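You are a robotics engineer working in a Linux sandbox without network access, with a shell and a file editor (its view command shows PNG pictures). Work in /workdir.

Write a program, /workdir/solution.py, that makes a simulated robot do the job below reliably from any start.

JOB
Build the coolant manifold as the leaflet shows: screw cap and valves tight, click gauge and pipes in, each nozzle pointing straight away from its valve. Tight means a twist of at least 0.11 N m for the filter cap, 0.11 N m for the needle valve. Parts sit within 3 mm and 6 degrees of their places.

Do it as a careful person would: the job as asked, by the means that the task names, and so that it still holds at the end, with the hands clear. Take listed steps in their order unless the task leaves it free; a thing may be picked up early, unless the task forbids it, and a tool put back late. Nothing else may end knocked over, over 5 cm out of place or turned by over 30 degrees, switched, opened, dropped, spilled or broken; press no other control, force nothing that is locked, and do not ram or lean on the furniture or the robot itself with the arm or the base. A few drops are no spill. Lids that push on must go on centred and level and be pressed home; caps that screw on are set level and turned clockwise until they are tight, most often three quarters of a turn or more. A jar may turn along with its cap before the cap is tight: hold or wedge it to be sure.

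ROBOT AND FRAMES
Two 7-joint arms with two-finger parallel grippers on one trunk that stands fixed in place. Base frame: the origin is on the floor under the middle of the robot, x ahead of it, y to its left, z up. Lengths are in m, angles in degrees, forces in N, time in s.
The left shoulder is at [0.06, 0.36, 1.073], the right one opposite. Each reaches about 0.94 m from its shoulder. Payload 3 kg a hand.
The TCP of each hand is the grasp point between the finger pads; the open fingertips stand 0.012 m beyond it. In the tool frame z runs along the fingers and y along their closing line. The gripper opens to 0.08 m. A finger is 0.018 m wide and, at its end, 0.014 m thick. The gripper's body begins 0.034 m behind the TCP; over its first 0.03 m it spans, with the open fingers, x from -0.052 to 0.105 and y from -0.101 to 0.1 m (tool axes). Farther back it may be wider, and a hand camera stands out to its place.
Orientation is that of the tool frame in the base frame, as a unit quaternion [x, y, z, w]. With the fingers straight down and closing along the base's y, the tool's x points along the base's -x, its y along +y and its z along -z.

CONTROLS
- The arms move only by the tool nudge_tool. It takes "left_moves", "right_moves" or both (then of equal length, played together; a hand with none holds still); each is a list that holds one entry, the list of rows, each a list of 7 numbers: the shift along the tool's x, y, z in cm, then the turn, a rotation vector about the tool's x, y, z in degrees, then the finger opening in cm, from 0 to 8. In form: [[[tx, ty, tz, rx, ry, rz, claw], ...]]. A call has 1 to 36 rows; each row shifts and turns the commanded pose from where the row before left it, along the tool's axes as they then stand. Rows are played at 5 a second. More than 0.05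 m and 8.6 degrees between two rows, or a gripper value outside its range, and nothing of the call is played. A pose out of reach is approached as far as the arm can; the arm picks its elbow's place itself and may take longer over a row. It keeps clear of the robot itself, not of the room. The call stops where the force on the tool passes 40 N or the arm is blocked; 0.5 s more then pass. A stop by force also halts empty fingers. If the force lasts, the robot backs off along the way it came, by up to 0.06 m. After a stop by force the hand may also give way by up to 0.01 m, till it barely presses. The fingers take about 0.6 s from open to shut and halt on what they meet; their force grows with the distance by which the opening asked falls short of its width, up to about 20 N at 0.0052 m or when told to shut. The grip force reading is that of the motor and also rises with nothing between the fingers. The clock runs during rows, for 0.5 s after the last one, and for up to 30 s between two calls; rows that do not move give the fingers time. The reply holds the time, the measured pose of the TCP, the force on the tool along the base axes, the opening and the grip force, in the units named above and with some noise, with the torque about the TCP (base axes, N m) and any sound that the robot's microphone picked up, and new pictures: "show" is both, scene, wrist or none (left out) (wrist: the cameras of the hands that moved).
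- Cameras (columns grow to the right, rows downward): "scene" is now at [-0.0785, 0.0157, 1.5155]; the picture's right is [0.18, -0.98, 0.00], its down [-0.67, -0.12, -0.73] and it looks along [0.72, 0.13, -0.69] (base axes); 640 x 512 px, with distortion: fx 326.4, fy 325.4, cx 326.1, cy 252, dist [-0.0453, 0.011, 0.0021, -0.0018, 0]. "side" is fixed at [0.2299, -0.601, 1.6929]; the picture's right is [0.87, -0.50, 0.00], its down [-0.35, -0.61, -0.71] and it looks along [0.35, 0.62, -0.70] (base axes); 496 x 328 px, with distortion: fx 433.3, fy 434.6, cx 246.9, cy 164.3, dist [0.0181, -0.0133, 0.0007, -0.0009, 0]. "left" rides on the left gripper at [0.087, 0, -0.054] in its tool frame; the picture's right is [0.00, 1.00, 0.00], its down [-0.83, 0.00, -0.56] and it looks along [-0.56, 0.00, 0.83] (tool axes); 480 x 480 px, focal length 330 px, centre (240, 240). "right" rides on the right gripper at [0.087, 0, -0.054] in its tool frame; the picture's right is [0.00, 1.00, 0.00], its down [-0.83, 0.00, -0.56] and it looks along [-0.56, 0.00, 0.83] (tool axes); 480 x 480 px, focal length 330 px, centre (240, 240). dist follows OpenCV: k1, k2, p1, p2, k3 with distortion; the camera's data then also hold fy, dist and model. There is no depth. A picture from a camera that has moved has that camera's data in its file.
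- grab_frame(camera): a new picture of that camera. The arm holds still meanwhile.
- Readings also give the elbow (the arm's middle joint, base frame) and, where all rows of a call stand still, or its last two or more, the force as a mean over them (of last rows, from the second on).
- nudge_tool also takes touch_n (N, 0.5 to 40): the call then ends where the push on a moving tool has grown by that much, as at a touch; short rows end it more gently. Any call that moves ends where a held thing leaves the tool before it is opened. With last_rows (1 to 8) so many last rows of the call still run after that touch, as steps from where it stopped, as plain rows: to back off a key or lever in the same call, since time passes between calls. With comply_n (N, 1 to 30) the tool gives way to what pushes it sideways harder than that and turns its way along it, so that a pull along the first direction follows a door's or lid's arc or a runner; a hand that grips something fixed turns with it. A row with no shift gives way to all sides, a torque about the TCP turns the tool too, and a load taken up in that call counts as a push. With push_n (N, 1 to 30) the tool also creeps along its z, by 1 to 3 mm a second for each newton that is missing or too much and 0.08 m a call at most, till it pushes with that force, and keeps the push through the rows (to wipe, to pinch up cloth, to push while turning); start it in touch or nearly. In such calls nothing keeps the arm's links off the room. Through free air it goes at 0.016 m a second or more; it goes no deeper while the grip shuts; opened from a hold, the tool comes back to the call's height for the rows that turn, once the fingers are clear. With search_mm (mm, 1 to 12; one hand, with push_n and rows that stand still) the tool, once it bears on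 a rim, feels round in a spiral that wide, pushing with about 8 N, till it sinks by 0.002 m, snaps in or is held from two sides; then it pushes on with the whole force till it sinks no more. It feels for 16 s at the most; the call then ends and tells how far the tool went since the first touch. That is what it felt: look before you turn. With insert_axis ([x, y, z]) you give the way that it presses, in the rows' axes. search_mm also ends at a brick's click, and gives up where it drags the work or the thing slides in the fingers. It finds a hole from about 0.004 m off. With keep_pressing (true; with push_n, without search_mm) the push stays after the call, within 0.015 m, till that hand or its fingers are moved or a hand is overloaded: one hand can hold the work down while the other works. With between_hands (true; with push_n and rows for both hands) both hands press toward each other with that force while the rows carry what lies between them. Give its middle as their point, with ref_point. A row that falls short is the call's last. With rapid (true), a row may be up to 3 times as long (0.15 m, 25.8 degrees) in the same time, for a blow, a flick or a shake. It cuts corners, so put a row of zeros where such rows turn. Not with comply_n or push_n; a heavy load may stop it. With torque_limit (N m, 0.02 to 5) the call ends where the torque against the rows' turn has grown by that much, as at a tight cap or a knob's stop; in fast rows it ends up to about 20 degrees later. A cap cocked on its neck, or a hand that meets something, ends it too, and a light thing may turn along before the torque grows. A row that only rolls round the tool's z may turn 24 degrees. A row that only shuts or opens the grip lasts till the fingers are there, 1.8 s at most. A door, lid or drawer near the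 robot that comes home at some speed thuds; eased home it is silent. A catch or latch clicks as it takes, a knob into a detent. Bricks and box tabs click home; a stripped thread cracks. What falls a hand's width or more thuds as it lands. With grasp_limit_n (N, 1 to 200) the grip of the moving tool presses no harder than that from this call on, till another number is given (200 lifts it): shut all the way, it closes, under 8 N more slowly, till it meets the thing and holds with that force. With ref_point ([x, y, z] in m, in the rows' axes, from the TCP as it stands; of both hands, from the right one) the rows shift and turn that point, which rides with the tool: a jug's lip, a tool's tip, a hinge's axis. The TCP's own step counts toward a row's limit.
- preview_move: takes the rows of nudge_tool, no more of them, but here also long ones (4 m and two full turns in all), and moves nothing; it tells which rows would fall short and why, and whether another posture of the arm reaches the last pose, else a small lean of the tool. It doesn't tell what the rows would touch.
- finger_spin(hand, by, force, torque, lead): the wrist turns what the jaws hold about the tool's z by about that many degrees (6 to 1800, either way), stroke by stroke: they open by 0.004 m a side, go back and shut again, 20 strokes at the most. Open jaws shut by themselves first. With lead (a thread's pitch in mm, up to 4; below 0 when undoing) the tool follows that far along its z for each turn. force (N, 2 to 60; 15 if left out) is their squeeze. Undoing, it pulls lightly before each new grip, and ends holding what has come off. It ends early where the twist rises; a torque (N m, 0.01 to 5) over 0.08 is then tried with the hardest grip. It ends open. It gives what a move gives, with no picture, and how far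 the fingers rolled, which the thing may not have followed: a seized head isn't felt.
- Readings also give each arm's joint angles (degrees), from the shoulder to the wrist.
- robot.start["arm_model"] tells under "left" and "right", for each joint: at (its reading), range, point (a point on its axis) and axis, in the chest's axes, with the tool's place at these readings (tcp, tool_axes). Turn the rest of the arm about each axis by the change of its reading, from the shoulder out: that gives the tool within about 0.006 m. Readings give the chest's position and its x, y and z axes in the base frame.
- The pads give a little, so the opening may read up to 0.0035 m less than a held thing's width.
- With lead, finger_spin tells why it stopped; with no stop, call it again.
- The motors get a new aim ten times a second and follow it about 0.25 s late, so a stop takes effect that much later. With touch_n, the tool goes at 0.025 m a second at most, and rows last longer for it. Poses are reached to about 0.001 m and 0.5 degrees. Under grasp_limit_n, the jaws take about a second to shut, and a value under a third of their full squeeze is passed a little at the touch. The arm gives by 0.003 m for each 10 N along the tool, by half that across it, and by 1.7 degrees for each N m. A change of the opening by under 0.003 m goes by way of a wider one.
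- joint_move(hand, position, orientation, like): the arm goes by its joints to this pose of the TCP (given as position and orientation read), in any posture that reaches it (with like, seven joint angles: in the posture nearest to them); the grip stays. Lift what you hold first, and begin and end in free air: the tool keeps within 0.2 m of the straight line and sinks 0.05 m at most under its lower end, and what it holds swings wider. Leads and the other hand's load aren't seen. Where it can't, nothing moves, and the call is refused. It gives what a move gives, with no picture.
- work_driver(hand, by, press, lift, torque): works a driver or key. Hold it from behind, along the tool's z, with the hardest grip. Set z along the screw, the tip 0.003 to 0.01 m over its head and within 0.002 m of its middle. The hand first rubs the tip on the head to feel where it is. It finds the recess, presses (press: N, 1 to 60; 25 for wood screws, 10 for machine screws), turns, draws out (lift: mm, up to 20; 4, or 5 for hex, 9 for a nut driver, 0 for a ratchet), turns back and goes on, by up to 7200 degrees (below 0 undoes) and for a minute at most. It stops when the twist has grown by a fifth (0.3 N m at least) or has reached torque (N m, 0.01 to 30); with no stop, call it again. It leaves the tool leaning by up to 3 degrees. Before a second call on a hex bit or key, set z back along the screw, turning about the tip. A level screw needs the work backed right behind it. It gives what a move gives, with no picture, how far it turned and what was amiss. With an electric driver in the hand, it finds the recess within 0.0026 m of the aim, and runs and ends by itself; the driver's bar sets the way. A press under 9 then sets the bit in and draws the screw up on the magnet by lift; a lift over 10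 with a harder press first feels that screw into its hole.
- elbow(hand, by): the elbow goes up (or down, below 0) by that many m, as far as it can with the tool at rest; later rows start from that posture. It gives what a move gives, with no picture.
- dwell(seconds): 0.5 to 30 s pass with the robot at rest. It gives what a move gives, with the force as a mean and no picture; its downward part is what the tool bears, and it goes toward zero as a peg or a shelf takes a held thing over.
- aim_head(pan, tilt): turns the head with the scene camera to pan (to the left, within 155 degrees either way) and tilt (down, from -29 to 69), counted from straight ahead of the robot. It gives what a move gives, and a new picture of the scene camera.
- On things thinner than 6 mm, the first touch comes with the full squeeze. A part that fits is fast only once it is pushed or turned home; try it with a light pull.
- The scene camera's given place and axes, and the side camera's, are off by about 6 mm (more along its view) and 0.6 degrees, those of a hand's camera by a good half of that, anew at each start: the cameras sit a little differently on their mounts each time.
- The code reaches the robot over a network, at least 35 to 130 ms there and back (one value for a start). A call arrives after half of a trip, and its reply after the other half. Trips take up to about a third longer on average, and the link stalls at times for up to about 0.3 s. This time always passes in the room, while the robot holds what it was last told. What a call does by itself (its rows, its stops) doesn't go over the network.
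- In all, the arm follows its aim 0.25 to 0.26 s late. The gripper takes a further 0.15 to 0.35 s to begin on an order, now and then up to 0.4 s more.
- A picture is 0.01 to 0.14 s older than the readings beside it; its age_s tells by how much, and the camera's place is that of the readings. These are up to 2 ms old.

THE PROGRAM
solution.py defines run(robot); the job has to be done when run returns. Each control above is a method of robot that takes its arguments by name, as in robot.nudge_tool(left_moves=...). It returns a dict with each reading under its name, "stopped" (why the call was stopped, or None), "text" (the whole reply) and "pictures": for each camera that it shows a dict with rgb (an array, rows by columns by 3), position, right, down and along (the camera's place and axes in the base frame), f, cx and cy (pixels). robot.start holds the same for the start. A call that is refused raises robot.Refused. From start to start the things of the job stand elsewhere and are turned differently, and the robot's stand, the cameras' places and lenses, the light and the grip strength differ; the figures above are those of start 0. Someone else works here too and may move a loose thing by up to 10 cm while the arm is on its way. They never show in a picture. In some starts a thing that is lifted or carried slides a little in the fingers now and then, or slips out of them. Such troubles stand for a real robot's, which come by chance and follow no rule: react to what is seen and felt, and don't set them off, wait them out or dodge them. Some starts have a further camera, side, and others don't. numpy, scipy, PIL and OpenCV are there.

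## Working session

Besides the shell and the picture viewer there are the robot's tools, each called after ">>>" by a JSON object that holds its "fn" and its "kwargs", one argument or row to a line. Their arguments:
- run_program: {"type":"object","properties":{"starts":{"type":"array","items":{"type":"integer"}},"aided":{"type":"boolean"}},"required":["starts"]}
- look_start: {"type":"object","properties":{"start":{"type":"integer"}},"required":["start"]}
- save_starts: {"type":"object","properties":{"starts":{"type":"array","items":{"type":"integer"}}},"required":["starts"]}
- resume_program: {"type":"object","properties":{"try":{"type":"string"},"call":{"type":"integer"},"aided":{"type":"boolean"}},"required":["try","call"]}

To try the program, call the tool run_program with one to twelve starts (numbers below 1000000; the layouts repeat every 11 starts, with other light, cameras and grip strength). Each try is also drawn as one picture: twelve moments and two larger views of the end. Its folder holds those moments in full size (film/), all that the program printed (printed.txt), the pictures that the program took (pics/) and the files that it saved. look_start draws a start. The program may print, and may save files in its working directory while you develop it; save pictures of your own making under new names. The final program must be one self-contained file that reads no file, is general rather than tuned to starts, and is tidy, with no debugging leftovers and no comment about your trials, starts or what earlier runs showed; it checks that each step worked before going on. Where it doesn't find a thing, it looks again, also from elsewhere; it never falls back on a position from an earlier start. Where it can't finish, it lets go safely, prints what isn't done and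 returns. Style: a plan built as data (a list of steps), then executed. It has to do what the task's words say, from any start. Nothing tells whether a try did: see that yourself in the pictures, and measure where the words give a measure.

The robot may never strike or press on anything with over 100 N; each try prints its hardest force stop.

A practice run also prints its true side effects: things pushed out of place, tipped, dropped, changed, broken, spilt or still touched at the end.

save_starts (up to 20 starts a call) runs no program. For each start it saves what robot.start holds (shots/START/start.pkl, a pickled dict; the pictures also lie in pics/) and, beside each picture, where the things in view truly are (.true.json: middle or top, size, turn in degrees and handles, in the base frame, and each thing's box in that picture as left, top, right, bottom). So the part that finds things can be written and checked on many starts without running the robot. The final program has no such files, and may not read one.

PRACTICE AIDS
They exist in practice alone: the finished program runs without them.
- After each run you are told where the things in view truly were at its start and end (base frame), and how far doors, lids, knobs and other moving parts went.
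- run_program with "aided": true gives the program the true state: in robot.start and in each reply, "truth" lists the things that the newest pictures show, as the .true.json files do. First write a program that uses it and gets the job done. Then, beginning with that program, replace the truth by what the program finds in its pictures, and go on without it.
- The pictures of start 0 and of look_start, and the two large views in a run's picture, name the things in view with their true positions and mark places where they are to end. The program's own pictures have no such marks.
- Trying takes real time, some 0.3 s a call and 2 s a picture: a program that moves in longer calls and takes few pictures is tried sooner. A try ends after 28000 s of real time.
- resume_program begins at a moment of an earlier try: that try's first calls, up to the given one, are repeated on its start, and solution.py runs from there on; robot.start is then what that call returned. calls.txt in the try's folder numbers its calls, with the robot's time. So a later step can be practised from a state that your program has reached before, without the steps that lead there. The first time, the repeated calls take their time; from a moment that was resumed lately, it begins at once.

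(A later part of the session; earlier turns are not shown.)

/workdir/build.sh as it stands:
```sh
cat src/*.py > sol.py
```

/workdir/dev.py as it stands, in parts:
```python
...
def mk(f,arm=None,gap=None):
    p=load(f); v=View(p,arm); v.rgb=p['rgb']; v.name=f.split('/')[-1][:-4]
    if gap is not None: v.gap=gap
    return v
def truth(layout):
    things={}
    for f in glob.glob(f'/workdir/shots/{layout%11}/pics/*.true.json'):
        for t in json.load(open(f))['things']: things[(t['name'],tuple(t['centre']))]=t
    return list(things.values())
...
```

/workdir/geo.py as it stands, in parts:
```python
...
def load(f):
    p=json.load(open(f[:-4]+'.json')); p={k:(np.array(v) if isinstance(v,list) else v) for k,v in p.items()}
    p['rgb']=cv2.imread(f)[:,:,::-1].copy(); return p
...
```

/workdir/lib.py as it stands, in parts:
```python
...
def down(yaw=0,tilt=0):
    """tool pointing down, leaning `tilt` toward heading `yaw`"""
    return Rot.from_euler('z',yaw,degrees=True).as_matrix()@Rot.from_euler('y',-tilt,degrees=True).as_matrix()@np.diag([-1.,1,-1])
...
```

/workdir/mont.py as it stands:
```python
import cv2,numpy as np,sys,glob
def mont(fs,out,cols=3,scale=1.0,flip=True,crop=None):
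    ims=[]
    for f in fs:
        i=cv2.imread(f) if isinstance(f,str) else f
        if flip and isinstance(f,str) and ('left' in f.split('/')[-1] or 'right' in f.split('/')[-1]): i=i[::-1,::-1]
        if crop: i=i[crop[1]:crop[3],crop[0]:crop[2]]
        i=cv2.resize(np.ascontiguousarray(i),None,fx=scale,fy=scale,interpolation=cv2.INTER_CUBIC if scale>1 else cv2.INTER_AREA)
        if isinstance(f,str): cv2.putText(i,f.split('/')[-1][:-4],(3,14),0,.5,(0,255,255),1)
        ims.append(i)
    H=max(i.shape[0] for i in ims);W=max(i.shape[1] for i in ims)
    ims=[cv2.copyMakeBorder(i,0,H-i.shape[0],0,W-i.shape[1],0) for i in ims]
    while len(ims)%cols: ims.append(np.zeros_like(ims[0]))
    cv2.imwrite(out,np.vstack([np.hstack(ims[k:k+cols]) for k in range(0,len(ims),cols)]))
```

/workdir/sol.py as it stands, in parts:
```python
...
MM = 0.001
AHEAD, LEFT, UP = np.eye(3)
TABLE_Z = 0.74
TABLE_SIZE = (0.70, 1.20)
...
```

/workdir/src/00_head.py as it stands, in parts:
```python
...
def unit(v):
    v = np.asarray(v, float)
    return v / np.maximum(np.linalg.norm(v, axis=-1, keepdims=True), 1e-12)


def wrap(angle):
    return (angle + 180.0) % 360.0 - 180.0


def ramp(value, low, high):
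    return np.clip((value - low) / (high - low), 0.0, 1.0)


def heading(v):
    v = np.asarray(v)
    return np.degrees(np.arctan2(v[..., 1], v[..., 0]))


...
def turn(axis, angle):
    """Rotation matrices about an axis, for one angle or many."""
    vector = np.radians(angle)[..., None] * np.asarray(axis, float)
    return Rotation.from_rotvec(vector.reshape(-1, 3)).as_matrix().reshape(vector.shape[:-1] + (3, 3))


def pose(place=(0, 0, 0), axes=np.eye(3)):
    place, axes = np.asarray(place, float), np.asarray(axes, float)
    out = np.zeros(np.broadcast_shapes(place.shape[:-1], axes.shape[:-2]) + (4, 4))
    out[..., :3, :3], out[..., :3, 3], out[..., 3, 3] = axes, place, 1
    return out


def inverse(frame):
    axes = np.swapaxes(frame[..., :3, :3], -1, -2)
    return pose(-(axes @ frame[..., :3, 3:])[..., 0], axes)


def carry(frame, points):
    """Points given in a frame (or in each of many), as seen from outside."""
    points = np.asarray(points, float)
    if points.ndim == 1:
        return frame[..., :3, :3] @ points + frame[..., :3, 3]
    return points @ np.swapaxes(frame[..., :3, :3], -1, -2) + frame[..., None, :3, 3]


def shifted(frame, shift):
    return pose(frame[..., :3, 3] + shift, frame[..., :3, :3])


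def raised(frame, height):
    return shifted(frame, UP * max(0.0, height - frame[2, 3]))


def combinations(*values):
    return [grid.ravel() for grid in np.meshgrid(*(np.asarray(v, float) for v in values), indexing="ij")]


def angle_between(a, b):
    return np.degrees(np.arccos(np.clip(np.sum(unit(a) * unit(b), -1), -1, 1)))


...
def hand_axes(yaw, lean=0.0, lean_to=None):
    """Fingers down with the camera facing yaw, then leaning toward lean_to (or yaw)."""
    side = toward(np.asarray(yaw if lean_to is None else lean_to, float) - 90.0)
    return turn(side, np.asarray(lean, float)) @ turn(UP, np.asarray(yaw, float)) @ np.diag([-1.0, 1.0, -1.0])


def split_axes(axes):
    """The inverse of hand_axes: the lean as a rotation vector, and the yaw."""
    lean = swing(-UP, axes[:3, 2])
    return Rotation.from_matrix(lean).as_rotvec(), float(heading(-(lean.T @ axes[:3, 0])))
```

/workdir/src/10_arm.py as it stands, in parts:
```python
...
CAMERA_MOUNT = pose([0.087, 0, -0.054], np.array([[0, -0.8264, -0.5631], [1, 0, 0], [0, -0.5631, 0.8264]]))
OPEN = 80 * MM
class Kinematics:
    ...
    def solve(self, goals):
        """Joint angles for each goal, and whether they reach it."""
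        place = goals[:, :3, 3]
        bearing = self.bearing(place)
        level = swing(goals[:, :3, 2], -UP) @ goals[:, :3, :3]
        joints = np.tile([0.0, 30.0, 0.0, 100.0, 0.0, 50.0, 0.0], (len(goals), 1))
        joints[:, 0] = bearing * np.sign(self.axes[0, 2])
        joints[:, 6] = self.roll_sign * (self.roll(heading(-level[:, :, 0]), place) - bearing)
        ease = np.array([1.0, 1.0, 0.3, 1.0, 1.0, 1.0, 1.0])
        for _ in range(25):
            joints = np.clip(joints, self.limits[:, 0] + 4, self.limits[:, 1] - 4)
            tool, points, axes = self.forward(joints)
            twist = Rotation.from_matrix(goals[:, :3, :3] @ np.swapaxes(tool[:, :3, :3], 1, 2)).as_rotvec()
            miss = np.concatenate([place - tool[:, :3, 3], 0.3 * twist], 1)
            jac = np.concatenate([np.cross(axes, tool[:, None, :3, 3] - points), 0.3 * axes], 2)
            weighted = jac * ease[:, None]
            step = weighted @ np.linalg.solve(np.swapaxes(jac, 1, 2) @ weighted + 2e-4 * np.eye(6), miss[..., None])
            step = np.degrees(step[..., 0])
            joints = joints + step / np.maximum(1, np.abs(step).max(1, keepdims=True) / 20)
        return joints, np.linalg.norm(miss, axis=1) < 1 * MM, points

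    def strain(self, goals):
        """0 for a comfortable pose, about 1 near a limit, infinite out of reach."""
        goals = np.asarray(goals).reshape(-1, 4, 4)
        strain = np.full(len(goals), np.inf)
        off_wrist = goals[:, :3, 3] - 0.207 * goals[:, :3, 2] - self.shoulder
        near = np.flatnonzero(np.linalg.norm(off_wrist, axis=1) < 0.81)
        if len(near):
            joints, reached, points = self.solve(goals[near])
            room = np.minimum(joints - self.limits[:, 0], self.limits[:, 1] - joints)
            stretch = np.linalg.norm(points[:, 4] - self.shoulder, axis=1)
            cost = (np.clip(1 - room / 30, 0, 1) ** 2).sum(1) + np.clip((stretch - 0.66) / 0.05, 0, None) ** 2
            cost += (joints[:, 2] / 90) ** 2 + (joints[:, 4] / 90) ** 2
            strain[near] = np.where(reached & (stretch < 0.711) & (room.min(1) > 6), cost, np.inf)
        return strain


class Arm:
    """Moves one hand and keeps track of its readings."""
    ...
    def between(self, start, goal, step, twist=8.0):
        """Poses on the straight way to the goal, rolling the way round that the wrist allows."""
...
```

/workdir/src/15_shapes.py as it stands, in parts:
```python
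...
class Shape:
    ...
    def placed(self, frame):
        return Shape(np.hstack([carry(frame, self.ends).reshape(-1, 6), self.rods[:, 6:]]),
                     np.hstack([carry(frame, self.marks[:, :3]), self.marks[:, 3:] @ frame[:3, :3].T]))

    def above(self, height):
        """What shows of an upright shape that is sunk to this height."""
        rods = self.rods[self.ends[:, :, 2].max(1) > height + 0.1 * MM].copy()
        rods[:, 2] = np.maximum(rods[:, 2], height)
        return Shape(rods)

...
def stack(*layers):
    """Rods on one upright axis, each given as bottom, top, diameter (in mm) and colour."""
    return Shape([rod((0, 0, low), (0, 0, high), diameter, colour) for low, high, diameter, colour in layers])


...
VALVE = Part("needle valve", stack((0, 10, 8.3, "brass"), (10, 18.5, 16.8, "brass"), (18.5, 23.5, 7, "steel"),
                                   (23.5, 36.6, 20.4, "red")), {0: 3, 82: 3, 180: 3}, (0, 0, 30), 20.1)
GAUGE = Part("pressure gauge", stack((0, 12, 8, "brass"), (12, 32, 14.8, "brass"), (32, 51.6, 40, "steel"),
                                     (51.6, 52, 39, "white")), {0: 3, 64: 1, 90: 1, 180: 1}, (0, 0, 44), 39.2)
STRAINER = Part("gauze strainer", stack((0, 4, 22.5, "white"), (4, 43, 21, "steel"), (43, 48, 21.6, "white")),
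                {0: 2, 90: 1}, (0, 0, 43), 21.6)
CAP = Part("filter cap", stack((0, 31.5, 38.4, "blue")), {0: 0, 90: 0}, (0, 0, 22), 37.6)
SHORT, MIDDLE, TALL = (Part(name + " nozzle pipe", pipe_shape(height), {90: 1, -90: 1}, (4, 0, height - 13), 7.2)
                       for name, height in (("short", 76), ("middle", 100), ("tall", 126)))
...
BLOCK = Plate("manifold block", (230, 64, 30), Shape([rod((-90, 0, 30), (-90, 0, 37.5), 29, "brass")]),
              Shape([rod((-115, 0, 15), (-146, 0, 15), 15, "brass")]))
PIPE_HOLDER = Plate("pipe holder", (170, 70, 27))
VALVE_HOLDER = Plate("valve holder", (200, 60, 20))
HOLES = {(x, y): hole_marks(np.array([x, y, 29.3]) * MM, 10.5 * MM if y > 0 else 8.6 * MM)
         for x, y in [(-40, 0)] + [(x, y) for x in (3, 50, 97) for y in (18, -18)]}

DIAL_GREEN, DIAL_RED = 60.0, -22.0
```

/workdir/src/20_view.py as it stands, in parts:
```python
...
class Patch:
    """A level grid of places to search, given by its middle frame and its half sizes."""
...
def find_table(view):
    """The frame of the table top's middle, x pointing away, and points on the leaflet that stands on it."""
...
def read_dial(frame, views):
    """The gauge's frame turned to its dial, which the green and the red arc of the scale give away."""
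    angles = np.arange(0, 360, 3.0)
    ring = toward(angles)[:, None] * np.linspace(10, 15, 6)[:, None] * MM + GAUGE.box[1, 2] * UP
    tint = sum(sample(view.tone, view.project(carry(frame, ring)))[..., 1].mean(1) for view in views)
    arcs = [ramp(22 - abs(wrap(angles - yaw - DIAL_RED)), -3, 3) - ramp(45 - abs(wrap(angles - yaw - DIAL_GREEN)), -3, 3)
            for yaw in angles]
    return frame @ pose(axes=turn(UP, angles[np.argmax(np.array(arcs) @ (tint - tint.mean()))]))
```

View /workdir/pics/m1.png

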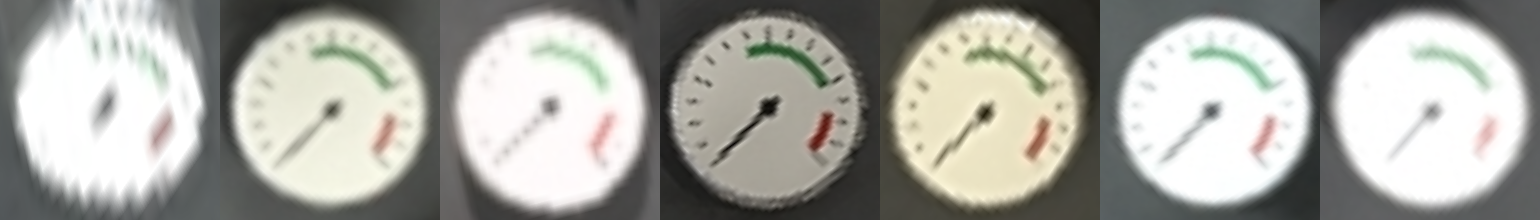

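```bash
cd /workdir; sed -i 's/DIAL_GREEN, DIAL_RED = 60.0, -22.0/DIAL_GREEN, DIAL_RED = 64.0, -25.0/' src/15_shapes.py; sed -i 's/angles = np.arange(0, 360, 3.0)/angles = np.arange(0, 360, 1.0)/; s/ramp(22 - abs(wrap(angles - yaw - DIAL_RED/ramp(20 - abs(wrap(angles - yaw - DIAL_RED/' src/20_view.py
cat > src/25_plan.py <<'E'
# ---------------------------------------------------------------- the leaflet's steps

# hole: its place on the block. rim: the height above the table at which a part that is off centre catches.
# rest, home: the height of the part's foot when it is let down and when it is fast (all in mm).
# facing: where the part's x has to point on the block. lead: the thread's pitch in mm.
Step = namedtuple("Step", "title part hole rim rest home fastening facing lead")

PLAN = [
    Step("put the strainer into the neck", STRAINER, (-90, 0), 38, 6, 6, "drop", None, None),
    Step("screw the filter cap on", CAP, (-90, 0), 54, 35, 31, "screw", None, 2.0),
    Step("screw the first valve in", VALVE, (3, 18), 30, 24, 20, "screw", None, 1.0),
    Step("screw the second valve in", VALVE, (50, 18), 30, 24, 20, "screw", None, 1.0),
    Step("screw the third valve in", VALVE, (97, 18), 30, 24, 20, "screw", None, 1.0),
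    Step("click the gauge in", GAUGE, (-40, 0), 30, 19, 18, "click", 0, None),
    Step("click the short pipe in", SHORT, (3, -18), 30, 11, 10, "click", -90, None),
    Step("click the middle pipe in", MIDDLE, (50, -18), 30, 11, 10, "click", -90, None),
    Step("click the tall pipe in", TALL, (97, -18), 30, 11, 10, "click", -90, None),
]
TWIST = 0.14


def seat(step, height, facing=None):
    """The part's frame on the block."""
    return pose(np.array([*step.hole, height]) * MM, turn(UP, (step.facing or 0.0) if facing is None else facing))


E
cat > src/30_bench.py <<'E'
# ---------------------------------------------------------------- what is where, and where a hand can go

HAND = np.array([[(-12, -101, -42), (12, 101, -34)], [(-21, -102, -64), (21, 102, -42)],
                 [(-34, -104, -115), (34, 104, -64)], [(-55, -55, -260), (55, 55, -115)],
                 [(-53, -18, -86), (-20, 18, -44)], [(68, -24, -92), (110, 24, -47)]]) * MM
PLAY = 7 * MM
Grasp = namedtuple("Grasp", "cost arm tool opening")


def box_gap(frames, box, points):
    """For each frame, the least distance between points and a box that rides in it."""
    if not len(points):
        return np.full(len(frames), np.inf)
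    into, points = np.float32(inverse(frames)), np.float32(points)
    middle, half = np.float32(box.mean(-2)).reshape(-1, 3), np.float32(np.ptp(box, axis=-2) / 2).reshape(-1, 3)
    gaps = []
    for chunk in np.array_split(into, 1 + len(into) * len(points) // 100000):
        local = chunk[:, :3, :3] @ points.T + chunk[:, :3, 3:]
        gaps.append(np.min([(np.maximum(abs(local - m[:, None]) - h[:, None], 0) ** 2).sum(1).min(1, initial=9)
                            for m, h in zip(middle, half)], 0))
    return np.sqrt(np.concatenate(gaps))


def lowest(frames, box):
    """For each frame, the height of the lowest corner of its boxes above the table."""
    up = frames[:, 2, :3]
    middle, half = box.mean(-2).reshape(-1, 3), np.ptp(box, axis=-2).reshape(-1, 3) / 2
    return (up @ middle.T - abs(up) @ half.T).min(1) + frames[:, 2, 3] - TABLE_Z


def hand_boxes(opening):
    finger = np.array([[(-9.5, 0, -12), (9.5, 15, 12.3)], [(-11, 2, -34), (11, 27, -12)]]) * MM + LEFT * opening / 2
    return np.vstack([HAND, finger, finger * [1, -1, 1]])


def hand_gap(tools, opening, points, arm=None):
    """For each tool pose, the room between points and the hand, with the wrist if the arm is given."""
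    if len(tools) and len(points):
        middle = tools[:, :3, 3].mean(0)
        points = points[np.linalg.norm(points - middle, axis=1) < 0.33 + np.linalg.norm(tools[:, :3, 3] - middle, axis=1).max()]
    gap = box_gap(tools, hand_boxes(opening), points)
    if arm:
        back, z = tools[:, :3, 3] - 0.207 * tools[:, :3, 2], tools[:, :3, 2]
        inward = arm.model.shoulder + 0.15 * UP - back
        wrist = back + 0.088 * unit(inward - z * np.sum(inward * z, 1, keepdims=True))
        gap = np.minimum(gap, np.minimum(box_gap(pose(wrist), np.zeros((2, 3)), points), wrist[:, 2] - TABLE_Z) - 0.06)
    return gap


def lean_of(tools):
    return angle_between(tools[..., :3, 2], -UP)


class Thing:
    """A thing on the table. step is the step whose hole it sits in, sunk how much of its foot is hidden."""

    def __init__(self, kind, frame=None, sunk=0.0):
        self.kind, self.frame, self.sunk, self.step, self.fast = kind, frame, sunk, None, False

    @property
    def upright(self):
        return angle_between(self.frame[:3, 2], UP) < 12

    @property
    def middle(self):
        return carry(self.frame, self.kind.box.mean(0))


class Bench:
    """What the robot knows of the table, and the plans that follow from it. Nothing here moves."""

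    def __init__(self, arms, table, leaflet):
        self.arms, self.table = arms, table
        self.leaflet = np.vstack([leaflet + height * UP for height in np.arange(0.01, 0.32, 0.025)])
        self.block = Thing(BLOCK)
        self.holders = []
        self.parts = [Thing(step.part) for step in PLAN]

    def mounted(self):
        return [part for part in self.parts if part.step]

    def set_block(self, frame):
        for part in self.mounted():
            part.frame = frame @ inverse(self.block.frame) @ part.frame
        self.block.frame = frame

    def block_shape(self, without=None):
        """The block as it looks by now."""
        parts = [part for part in self.mounted() if part is not without]
        shape = sum((marks for hole, marks in HOLES.items() if all(p.step.hole != hole for p in self.mounted())), BLOCK.shape)
        for part in parts:
            shape += part.kind.shape.above(part.sunk).placed(inverse(self.block.frame) @ part.frame)
        return shape

    def obstacles(self, *without):
        things = [thing for thing in [self.block] + self.holders + self.parts
                  if thing.frame is not None and thing not in without]
        return np.vstack([self.leaflet] + [carry(thing.frame, thing.kind.points) for thing in things])

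    def table_margin(self, points):
        return np.min(np.array(TABLE_SIZE) / 2 - abs(carry(inverse(self.table), points.reshape(-1, 3))[:, :2]), 1).reshape(points.shape[:-1])

    def route(self, arm, start, goal, opening, points, load=None, margin=20 * MM):
        """The lowest clear way between two poses, or None. load is a frame on the tool and a box in it."""
        def room(tools):
            gap = np.minimum(hand_gap(tools, opening, points, arm), lowest(tools, hand_boxes(opening)))
            if load:
                gap = np.minimum(gap, np.minimum(box_gap(tools @ load[0], load[1], points), lowest(tools @ load[0], load[1])))
            return gap

        need = min(margin, 0.8 * room(np.stack([start, goal])).min())
        for rise in (0, 0.02, 0.04, 0.06, 0.09, 0.12, 0.16, 0.22, 0.3):
            level = min(start[2, 3], goal[2, 3]) + rise
            up, over = raised(start, level), raised(goal, level)
            half = arm.between(up, over, 0.02)
            half = half[len(half) // 2]
            for way in ([up, over], [up, pose(half[:3, 3], hand_axes(split_axes(half)[1])), over]):
                tools = np.concatenate([arm.between(a, b, 0.015) for a, b in zip(way, way[1:])])
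                if room(tools).min() < need:
                    break
                if np.isfinite(arm.model.strain(np.concatenate([tools[1::2], way[1:]]), 2.0)).all():
                    return way[not np.any(up != start):] + [goal][:int(np.any(over != goal))]
        return None

    def rate(self, arm, tools, opening, points, rise, gap_needed=2.5 * MM):
        """The cost of poses that the hand comes down to from above; infinite where it can't."""
        cost = np.where(lowest(tools, hand_boxes(opening)) > 1 * MM, arm.model.strain(tools), np.inf)
        for height in (0, rise / 3, rise * 2 / 3, rise):
            live = np.flatnonzero(np.isfinite(cost))
            gap = hand_gap(shifted(tools[live], height * UP), opening, points, arm)
            cost[live] += np.where(gap > gap_needed, (0.6 if height else 2.0) * ramp(gap, 10 * MM, 0) ** 2, np.inf)
        live = np.flatnonzero(np.isfinite(cost))
        cost[live] += 0.3 * arm.model.strain(shifted(tools[live], rise * UP))
        return cost

    def viewpoints(self, arm, target, distance, count, off_plumb=32.0, facing=None, unlike=None):
        """Poses from which the hand's camera sees a target, as different as is comfortable."""
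        bearing = float(arm.model.bearing(target))
        yaw, lean, span = combinations(bearing + np.arange(-180, 180, 15), (-25, -12, 0, 12, 25, 40), (1, 1.3, 1.7))
        camera = pose(axes=hand_axes(yaw, lean, bearing)) @ CAMERA_MOUNT
        aim = unit(camera[:, :3, 2] - 0.08 * camera[:, :3, 1])
        tools = pose(target - aim * distance * span[:, None] - camera[:, :3, 3], hand_axes(yaw, lean, bearing))
        cost = arm.model.strain(tools) + ((angle_between(aim, -UP) - off_plumb) / 20) ** 2 + (lean / 40) ** 2 + 4 * (span - 1)
        cost += 0 if facing is None else (wrap(yaw - facing) / 40) ** 2
        cost += 0.2 * (wrap(yaw - split_axes(arm.tool)[1]) / 180) ** 2
        live = np.flatnonzero(np.isfinite(cost))
        gap = np.minimum(hand_gap(tools[live], OPEN, self.obstacles(), arm), lowest(tools[live], hand_boxes(OPEN)) - 0.045)
        cost[live[gap < 0.025]] = np.inf
        chosen = []
        for _ in range(count):
            if unlike is not None:
                cost += 6 * ramp(angle_between(aim, unlike), 48, 0) ** 2
            if np.isfinite(cost.min()):
                chosen.append((cost.min(), tools[cost.argmin()]))
                unlike = aim[cost.argmin()]
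                cost[cost.argmin()] = np.inf
        return chosen

    def grasps(self, part, arms=None, without=()):
        """The ways to take a part where it is, the best first."""
        kind, frame = part.kind, part.frame
        grip, points = carry(frame, kind.grip), self.obstacles(part, *without)
        if part.upright:
            yaws = heading(frame[:3, 0]) + np.arange(0, 360, 180 if kind.bent else 15)
            leans = np.arange(-60, 61, 5) if kind.bent else (0, -10, 10, -20, 20, -30, 30, -40, 40, -48, 48)
        elif angle_between(frame[:3, 2], -UP) < 12:
            yaws, leans = np.arange(0, 360, 15), (-45, -35, 35, 45)
        else:
            yaws, leans = heading(frame[:3, 2]) + np.array([0, 180]), np.arange(-50, 51, 5)
            if kind.bent:
                grip = carry(frame, [0, 0, max(42 * MM, kind.grip[2] - 25 * MM)])
        yaw, lean = combinations(yaws, leans)
        axes = hand_axes(yaw, lean)
        found = []
        for play, penalty in ((PLAY, 0.0), (4 * MM, 1.0)):
            opening = kind.width + 1 * MM + 2 * play
            tools = pose(grip - 4 * MM * axes[:, :, 2], axes)
            tools = shifted(tools, UP * np.maximum(0, 1.6 * MM - lowest(tools, hand_boxes(opening)[-4:]))[:, None])
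            own = hand_gap(tools, OPEN, carry(frame, kind.points)) > 3 * MM
            tilt = angle_between(-axes[:, :, 2], frame[:3, 2])
            base = penalty + np.where(own, (tilt / 40) ** 2 + (lean / 60) ** 2 + 0.5 * (tilt > 5), np.inf)
            if kind.bent:
                base += 0.8 * (axes[:, :, 0] @ frame[:3, 0] > 0)
            for arm in arms or self.arms:
                cost = base + self.rate(arm, tools, opening, points, 0.045)
                found += [Grasp(c, arm, tool, opening) for c, tool in zip(cost, tools) if np.isfinite(c)]
            if found and min(grasp.cost for grasp in found) < 2:
                break
        return sorted(found, key=lambda grasp: grasp.cost)

    def put_costs(self, arm, part, in_hand, frames, without=()):
        """The tool poses that bring a held part to frames, and their costs."""
        tools = frames @ inverse(in_hand)
        cost = self.rate(arm, tools, part.kind.width + 7 * MM, self.obstacles(part, *without), 0.05, 1.5 * MM)
        return tools, np.where(lean_of(tools) < 62, cost, np.inf)

    def seat_frames(self, step, any_facing=False):
        facings = np.arange(0, 360, 15.0) if step.facing is None or any_facing else np.array([step.facing], float)
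        return self.block.frame @ seat(step, step.home, facings)

    def transfer(self, part, grasps, frames):
        """The best grasp that also lets the part down at one of the frames: (cost, grasp, frame), or None."""
        best = None
        for arm in self.arms:
            seen, own = set(), []
            for grasp in grasps:
                in_hand = inverse(grasp.tool) @ part.frame
                key = round(in_hand[0, 2], 2) if len(frames) > 1 else len(own)
                if grasp.arm is arm and key not in seen and len(own) * len(frames) < 400:
                    seen.add(key)
                    own.append((grasp, in_hand))
            if own:
                in_hands = np.repeat([in_hand for _, in_hand in own], len(frames), 0)
                _, cost = self.put_costs(arm, part, in_hands, np.tile(frames, (len(own), 1, 1)))
                cost += np.repeat([grasp.cost for grasp, _ in own], len(frames))
                if np.isfinite(cost.min()) and (not best or cost.min() < best[0]):
                    best = (cost.min(), own[cost.argmin() // len(frames)][0], frames[cost.argmin() % len(frames)])
        return best

    def free_spots(self, part, step):
        """Bare places on the table from which a part can go on to its seat with the hand upright."""
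        spots = Patch(self.table, np.array(TABLE_SIZE) / 2 - 0.07, 0.03).places.reshape(-1, 3)
        points = self.obstacles(part)
        room = box_gap(pose(spots), np.array([[0, 0, 0], [0, 0, 1.0]]), points)
        tall = box_gap(pose(spots), np.array([[0, 0, 0], [0, 0, 1.0]]), points[points[:, 2] > TABLE_Z + 0.07])
        hole = carry(self.block.frame, seat(step, 0)[:3, 3])
        cost = np.min([reach_cost(arm, spots) + reach_cost(arm, hole) for arm in self.arms], 0)
        cost += np.where(room > 0.055, 2 * ramp(room, 0.1, 0.05) + 2 * ramp(tall, 0.2, 0.1), np.inf)
        cost += 4 * np.linalg.norm(spots - part.middle, axis=1)
        chosen = []
        while len(chosen) < 6 and np.isfinite(cost.min()):
            chosen.append(spots[cost.argmin()])
            cost[np.linalg.norm(spots - chosen[-1], axis=1) < 0.07] = np.inf
        return chosen

    def block_costs(self, frames, steps):
        """For frames of the block: the cost of each of the steps to come, infinite where it can't be done."""
        loose = [part for part in self.parts if not part.step and part.frame is not None]
        points = self.obstacles(self.block, *self.mounted())
        tall = points[points[:, 2] > TABLE_Z + 0.07]
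        costs, takers = [], {}
        for index, step in enumerate(steps):
            holes = carry(frames, seat(step, 0)[:3, 3])
            part = [part for part in loose if part.kind is step.part][sum(s.part is step.part for s in steps[:index]):][:1]
            gone = [other for other in loose if other.kind in [s.part for s in steps[:index]] and other.kind.bent]
            grasps = self.grasps(part[0], without=[self.block, *gone, *self.mounted()]) if part else []
            if step.part.bent and grasps and part[0].upright:
                cost = np.full(len(frames), np.inf)
                live = np.flatnonzero(np.isfinite(np.sum(costs, 0))) if costs else np.arange(len(frames))
                others = np.vstack([carry(seat(s, s.home), s.part.points) for s in PLAN[:PLAN.index(step)]] + [BLOCK.points])
                tools = np.array([seat(step, step.home) @ inverse(part[0].frame) @ grasp.tool for grasp in grasps])
                fits = np.flatnonzero(hand_gap(tools, step.part.width + 7 * MM, others) > 3 * MM)
                for which in fits[:4]:
                    there = frames[live] @ tools[which]
                    arm = grasps[which].arm
                    own = arm.model.strain(there)
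                    fine = np.isfinite(own)
                    own[fine] += arm.model.strain(shifted(there[fine], 0.05 * UP))
                    own[fine] += np.where(hand_gap(there[fine], 0.02, tall[::3], arm) > 0.025, 0, np.inf)
                    cost[live] = np.minimum(cost[live], 0.6 * own + grasps[which].cost - grasps[0].cost)
            else:
                cost = np.min([reach_cost(arm, holes) + min([3.0] + [g.cost - grasps[0].cost for g in grasps if g.arm is arm])
                               for arm in self.arms], 0)
                room = box_gap(pose(holes), np.array([[0, 0, 0], [0, 0, 1.0]]), tall[::3])
                cost += np.where(room > 0.115, ramp(room, 0.15, 0.115), np.inf)
            costs.append(cost)
        return np.array(costs).T

    def block_goals(self, steps):
        """Free places for the block, the best first, each with the number of steps that it serves."""
        spots = Patch(self.table, np.array(TABLE_SIZE) / 2 - 0.05, 0.025).places.reshape(-1, 3)
        spots = spots[np.isfinite(np.min([reach_cost(arm, spots) for arm in self.arms], 0))]
        index, yaw = combinations(np.arange(len(spots)), heading(self.table[:3, 0]) + np.arange(0, 360, 15))
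        frames = pose(spots[index.astype(int)], turn(UP, yaw))
        corners = np.array([(x, y, 0) for x in (-115, 115) for y in (-32, 32)]) * MM
        edge = self.table_margin(carry(frames, corners)).min(1)
        frames, edge = frames[edge > 0.025], edge[edge > 0.025]
        points = self.obstacles(self.block, *self.mounted())
        room = box_gap(frames, BLOCK.box * [1, 1, 9], np.unique((points * [1, 1, 0] + TABLE_Z * UP).round(2), axis=0))
        frames, base = frames[room > 0.022], (3 * ramp(room, 0.05, 0.02) ** 2 + 2 * ramp(edge, 0.06, 0.02) ** 2)[room > 0.022]
        costs = self.block_costs(frames, steps)
        served = np.isfinite(np.cumsum(costs, 1)).sum(1)
        total = base + np.where(np.isfinite(np.cumsum(costs, 1)), costs, 6.0).sum(1)
        total += 3 * np.linalg.norm(frames[:, :3, 3] - self.block.frame[:3, 3], axis=1)
        total += angle_between(frames[:, :3, 0], self.block.frame[:3, 0]) / 180
        return [(frames[i], served[i], total[i]) for i in np.argsort(total)[:400] if served[i]]

    def block_grasps(self, frame, spots, tilts=(0,)):
        """Grasps across the block at a frame; each tool pose is given on the block."""
        x, z, yaw, lean, tilt = combinations(spots, (19, 26), (0, 180), (0, -15, 15, -30, 30, -45, 45), tilts)
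        tools = pose(np.c_[x, 0 * x, z] * MM, turn(AHEAD, tilt) @ hand_axes(yaw, lean))
        tools = shifted(tools, UP * np.maximum(0, 3 * MM - lowest(frame @ tools, hand_boxes(OPEN)))[:, None])
        points = np.vstack([self.obstacles(self.block, *self.mounted())]
                           + [carry(frame @ inverse(self.block.frame) @ p.frame, p.kind.points) for p in self.mounted()]
                           + [carry(frame, BLOCK.points[BLOCK.points[:, 2] > 0.032])])
        base = (lean / 40) ** 2 + (tilt / 8) ** 2 + (z - 19) / 20 + abs(x - np.mean(spots)) / 40
        return tools, [base + self.rate(arm, frame @ tools, OPEN, points, 0.06) for arm in self.arms]


def reach_cost(arm, places):
    """The cost of working at places with the fingers straight down."""
    distance = np.linalg.norm((places - arm.model.shoulder)[..., :2], axis=-1)
    return np.where((distance > 0.36) & (distance < 0.765), 1.5 * ramp(distance, 0.68, 0.765) ** 2 + ramp(distance, 0.5, 0.36), np.inf)


E
python - <<'E'
s=open('/workdir/src/10_arm.py').read()
s=s.replace("def strain(self, goals):","def strain(self, goals, room_needed=6.0):").replace("(room.min(1) > 6)","(room.min(1) > room_needed)")
s=s.replace("self.limits[:, 0] + 4, self.limits[:, 1] - 4)","self.limits[:, 0] + 3, self.limits[:, 1] - 3)")
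open('/workdir/src/10_arm.py','w').write(s)
E
sh build.sh; cat >> dev.py <<'E'
import pickle
class FakeRobot:
    def __init__(s,layout): s.start=pickle.load(open(f'/workdir/shots/{layout}/start.pkl','rb'))
def fake_bench(layout):
    rb=FakeRobot(layout); arms=[Arm(rb,k) for k in('left','right')]
    T,leaf=find_table(mk(f'/workdir/runs/008_start{layout+11}/pics/011_scene.png'))
    b=Bench(arms,T,leaf); TR=truth(layout); feet=[]
    for x in TR:
        c=np.array(x['centre']); F=pose([*c[:2],.74],turn(UP,x['yaw']))
        if 'block' in x['name']: b.block.frame=F@pose([.0155,0,0])
        elif x['name']=='valve holder': b.holders.append(Thing(VALVE_HOLDER,F))
        elif 'holder' not in x['name']:
            p=[p for p in b.parts if p.kind.name==x['name'] and p.frame is None][0]
            if p.kind.bent: p.frame=F@pose([0,0,.006],turn(UP,-90))@pose([-.0235,0,0]); feet.append(p.frame[:3,3])
            elif x['tilt']>20:
                r=[r for r,k in p.kind.rests if abs(angle_between(r[:3,2],UP)-x['tilt'])<6][0]; az={3:-15,10:60}[layout] if c[1]>.4 else 200
                p.frame=pose([*c[:2],0],turn(UP,az+90))@shifted(r,-carry(r,p.kind.box.mean(0))*[1,1,0])
            else: p.frame=F
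    feet=np.array(feet); d=feet[feet[:,1].argmax()]-feet[feet[:,1].argmin()]
    b.holders.append(Thing(PIPE_HOLDER,pose([*feet.mean(0)[:2],.74],turn(UP,heading(d)))))
    if len(b.holders)<2: b.holders.append(Thing(VALVE_HOLDER,pose([.765,-.245,.74],turn(UP,45))))
    return b
def plot(b,extra=[]):
    im=np.zeros((300,420,3),np.uint8); I=inverse(b.table)
    def dot(P,c):
        for x,y,_ in carry(I,P): cv2.circle(im,(int(210-y*333),int(130-x*333)),0,c,-1)
    dot(b.obstacles(),(200,200,200)); dot(carry(b.table,np.array([(x,y,0) for x in(-.35,.35) for y in np.arange(-.6,.6,.01)])),(0,100,0))
    for P,c in extra: dot(P,c)
    return im
E
cat > /tmp/t5.py <<'E'
import sys; sys.path.insert(0,'/workdir')
from dev import *
out=[]
for L in range(11):
    b=fake_bench(L); t=time.time(); G=b.block_goals(PLAN); t=time.time()-t
    if not G: print(L,'none'); out.append(plot(b)); continue
    f,n,c=G[0]; tl,cs=b.block_grasps(b.block.frame,[0]); 
    print(L,'t %.1f'%t,f[:2,3].round(3),round(heading(f[:3,0])),n,round(c,1),b.block_costs(f[None],PLAN)[0].round(1),'grasp',[round(c.min(),1) for c in cs])
    out.append(plot(b,[(carry(f,BLOCK.points),(0,255,255))]+[(carry(f@seat(s,s.home),s.part.points),(0,0,255)) for s in PLAN[6:]]))
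mont(out,'/workdir/pics/m1.png',4,1)
E
python /tmp/t5.py
```

```text
0 t 4.1 [ 0.625 -0.33 ] -90 9 13.2 [0.9 0.  3.  3.  0.6 3.  0.  0.  0.1] grasp [np.float64(0.3), np.float64(1.1)]
1 t 4.4 [0.609 0.136] 90 9 5.3 [0.  0.  0.  0.  0.  0.  1.2 0.1 3. ] grasp [np.float64(0.0), np.float64(1.7)]
2 t 5.2 [ 0.692 -0.113] 135 9 11.7 [1.1 1.1 3.  0.7 0.  1.9 1.  0.1 0. ] grasp [np.float64(0.9), np.float64(inf)]
3 t 3.3 [0.7   0.103] -150 9 7.8 [2.6 1.  0.1 0.  0.  0.3 1.4 0.  0.1] grasp [np.float64(0.2), np.float64(inf)]
4 t 4.4 [0.65  0.078] 90 9 2.4 [0.  0.  0.  0.  0.  0.  1.  0.2 0.2] grasp [np.float64(0.0), np.float64(0.5)]
5 t 5.9 [ 0.393 -0.91 ] 180 9 4.6 [0. 0. 0. 0. 0. 0. 3. 0. 0.] grasp [np.float64(inf), np.float64(0.0)]
6 t 4.3 [0.692 0.174] 106 9 4.4 [0.2 1.7 0.  0.  0.  0.  0.3 0.6 0.3] grasp [np.float64(0.1), np.float64(inf)]
7 t 3.4 [0.673 0.553] 90 6 20.6 [ 0.  0.  0.  0.  0.  0. inf inf inf] grasp [np.float64(inf), np.float64(inf)]
8 t 3.9 [0.667 0.078] 90 9 5.7 [0.1 0.1 0.  0.  0.  0.  1.2 0.6 1.3] grasp [np.float64(0.0), np.float64(0.9)]
9 t 4.6 [ 0.609 -0.03 ] 90 9 4.6 [0.  0.5 0.  0.  0.  0.1 1.4 0.  0. ] grasp [np.float64(0.4), np.float64(0.4)]
10 t 4.3 [ 0.625 -0.155] 90 9 6.3 [0.8 0.2 1.  0.5 0.2 1.1 1.1 0.  0. ] grasp [np.float64(0.6), np.float64(inf)]
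```

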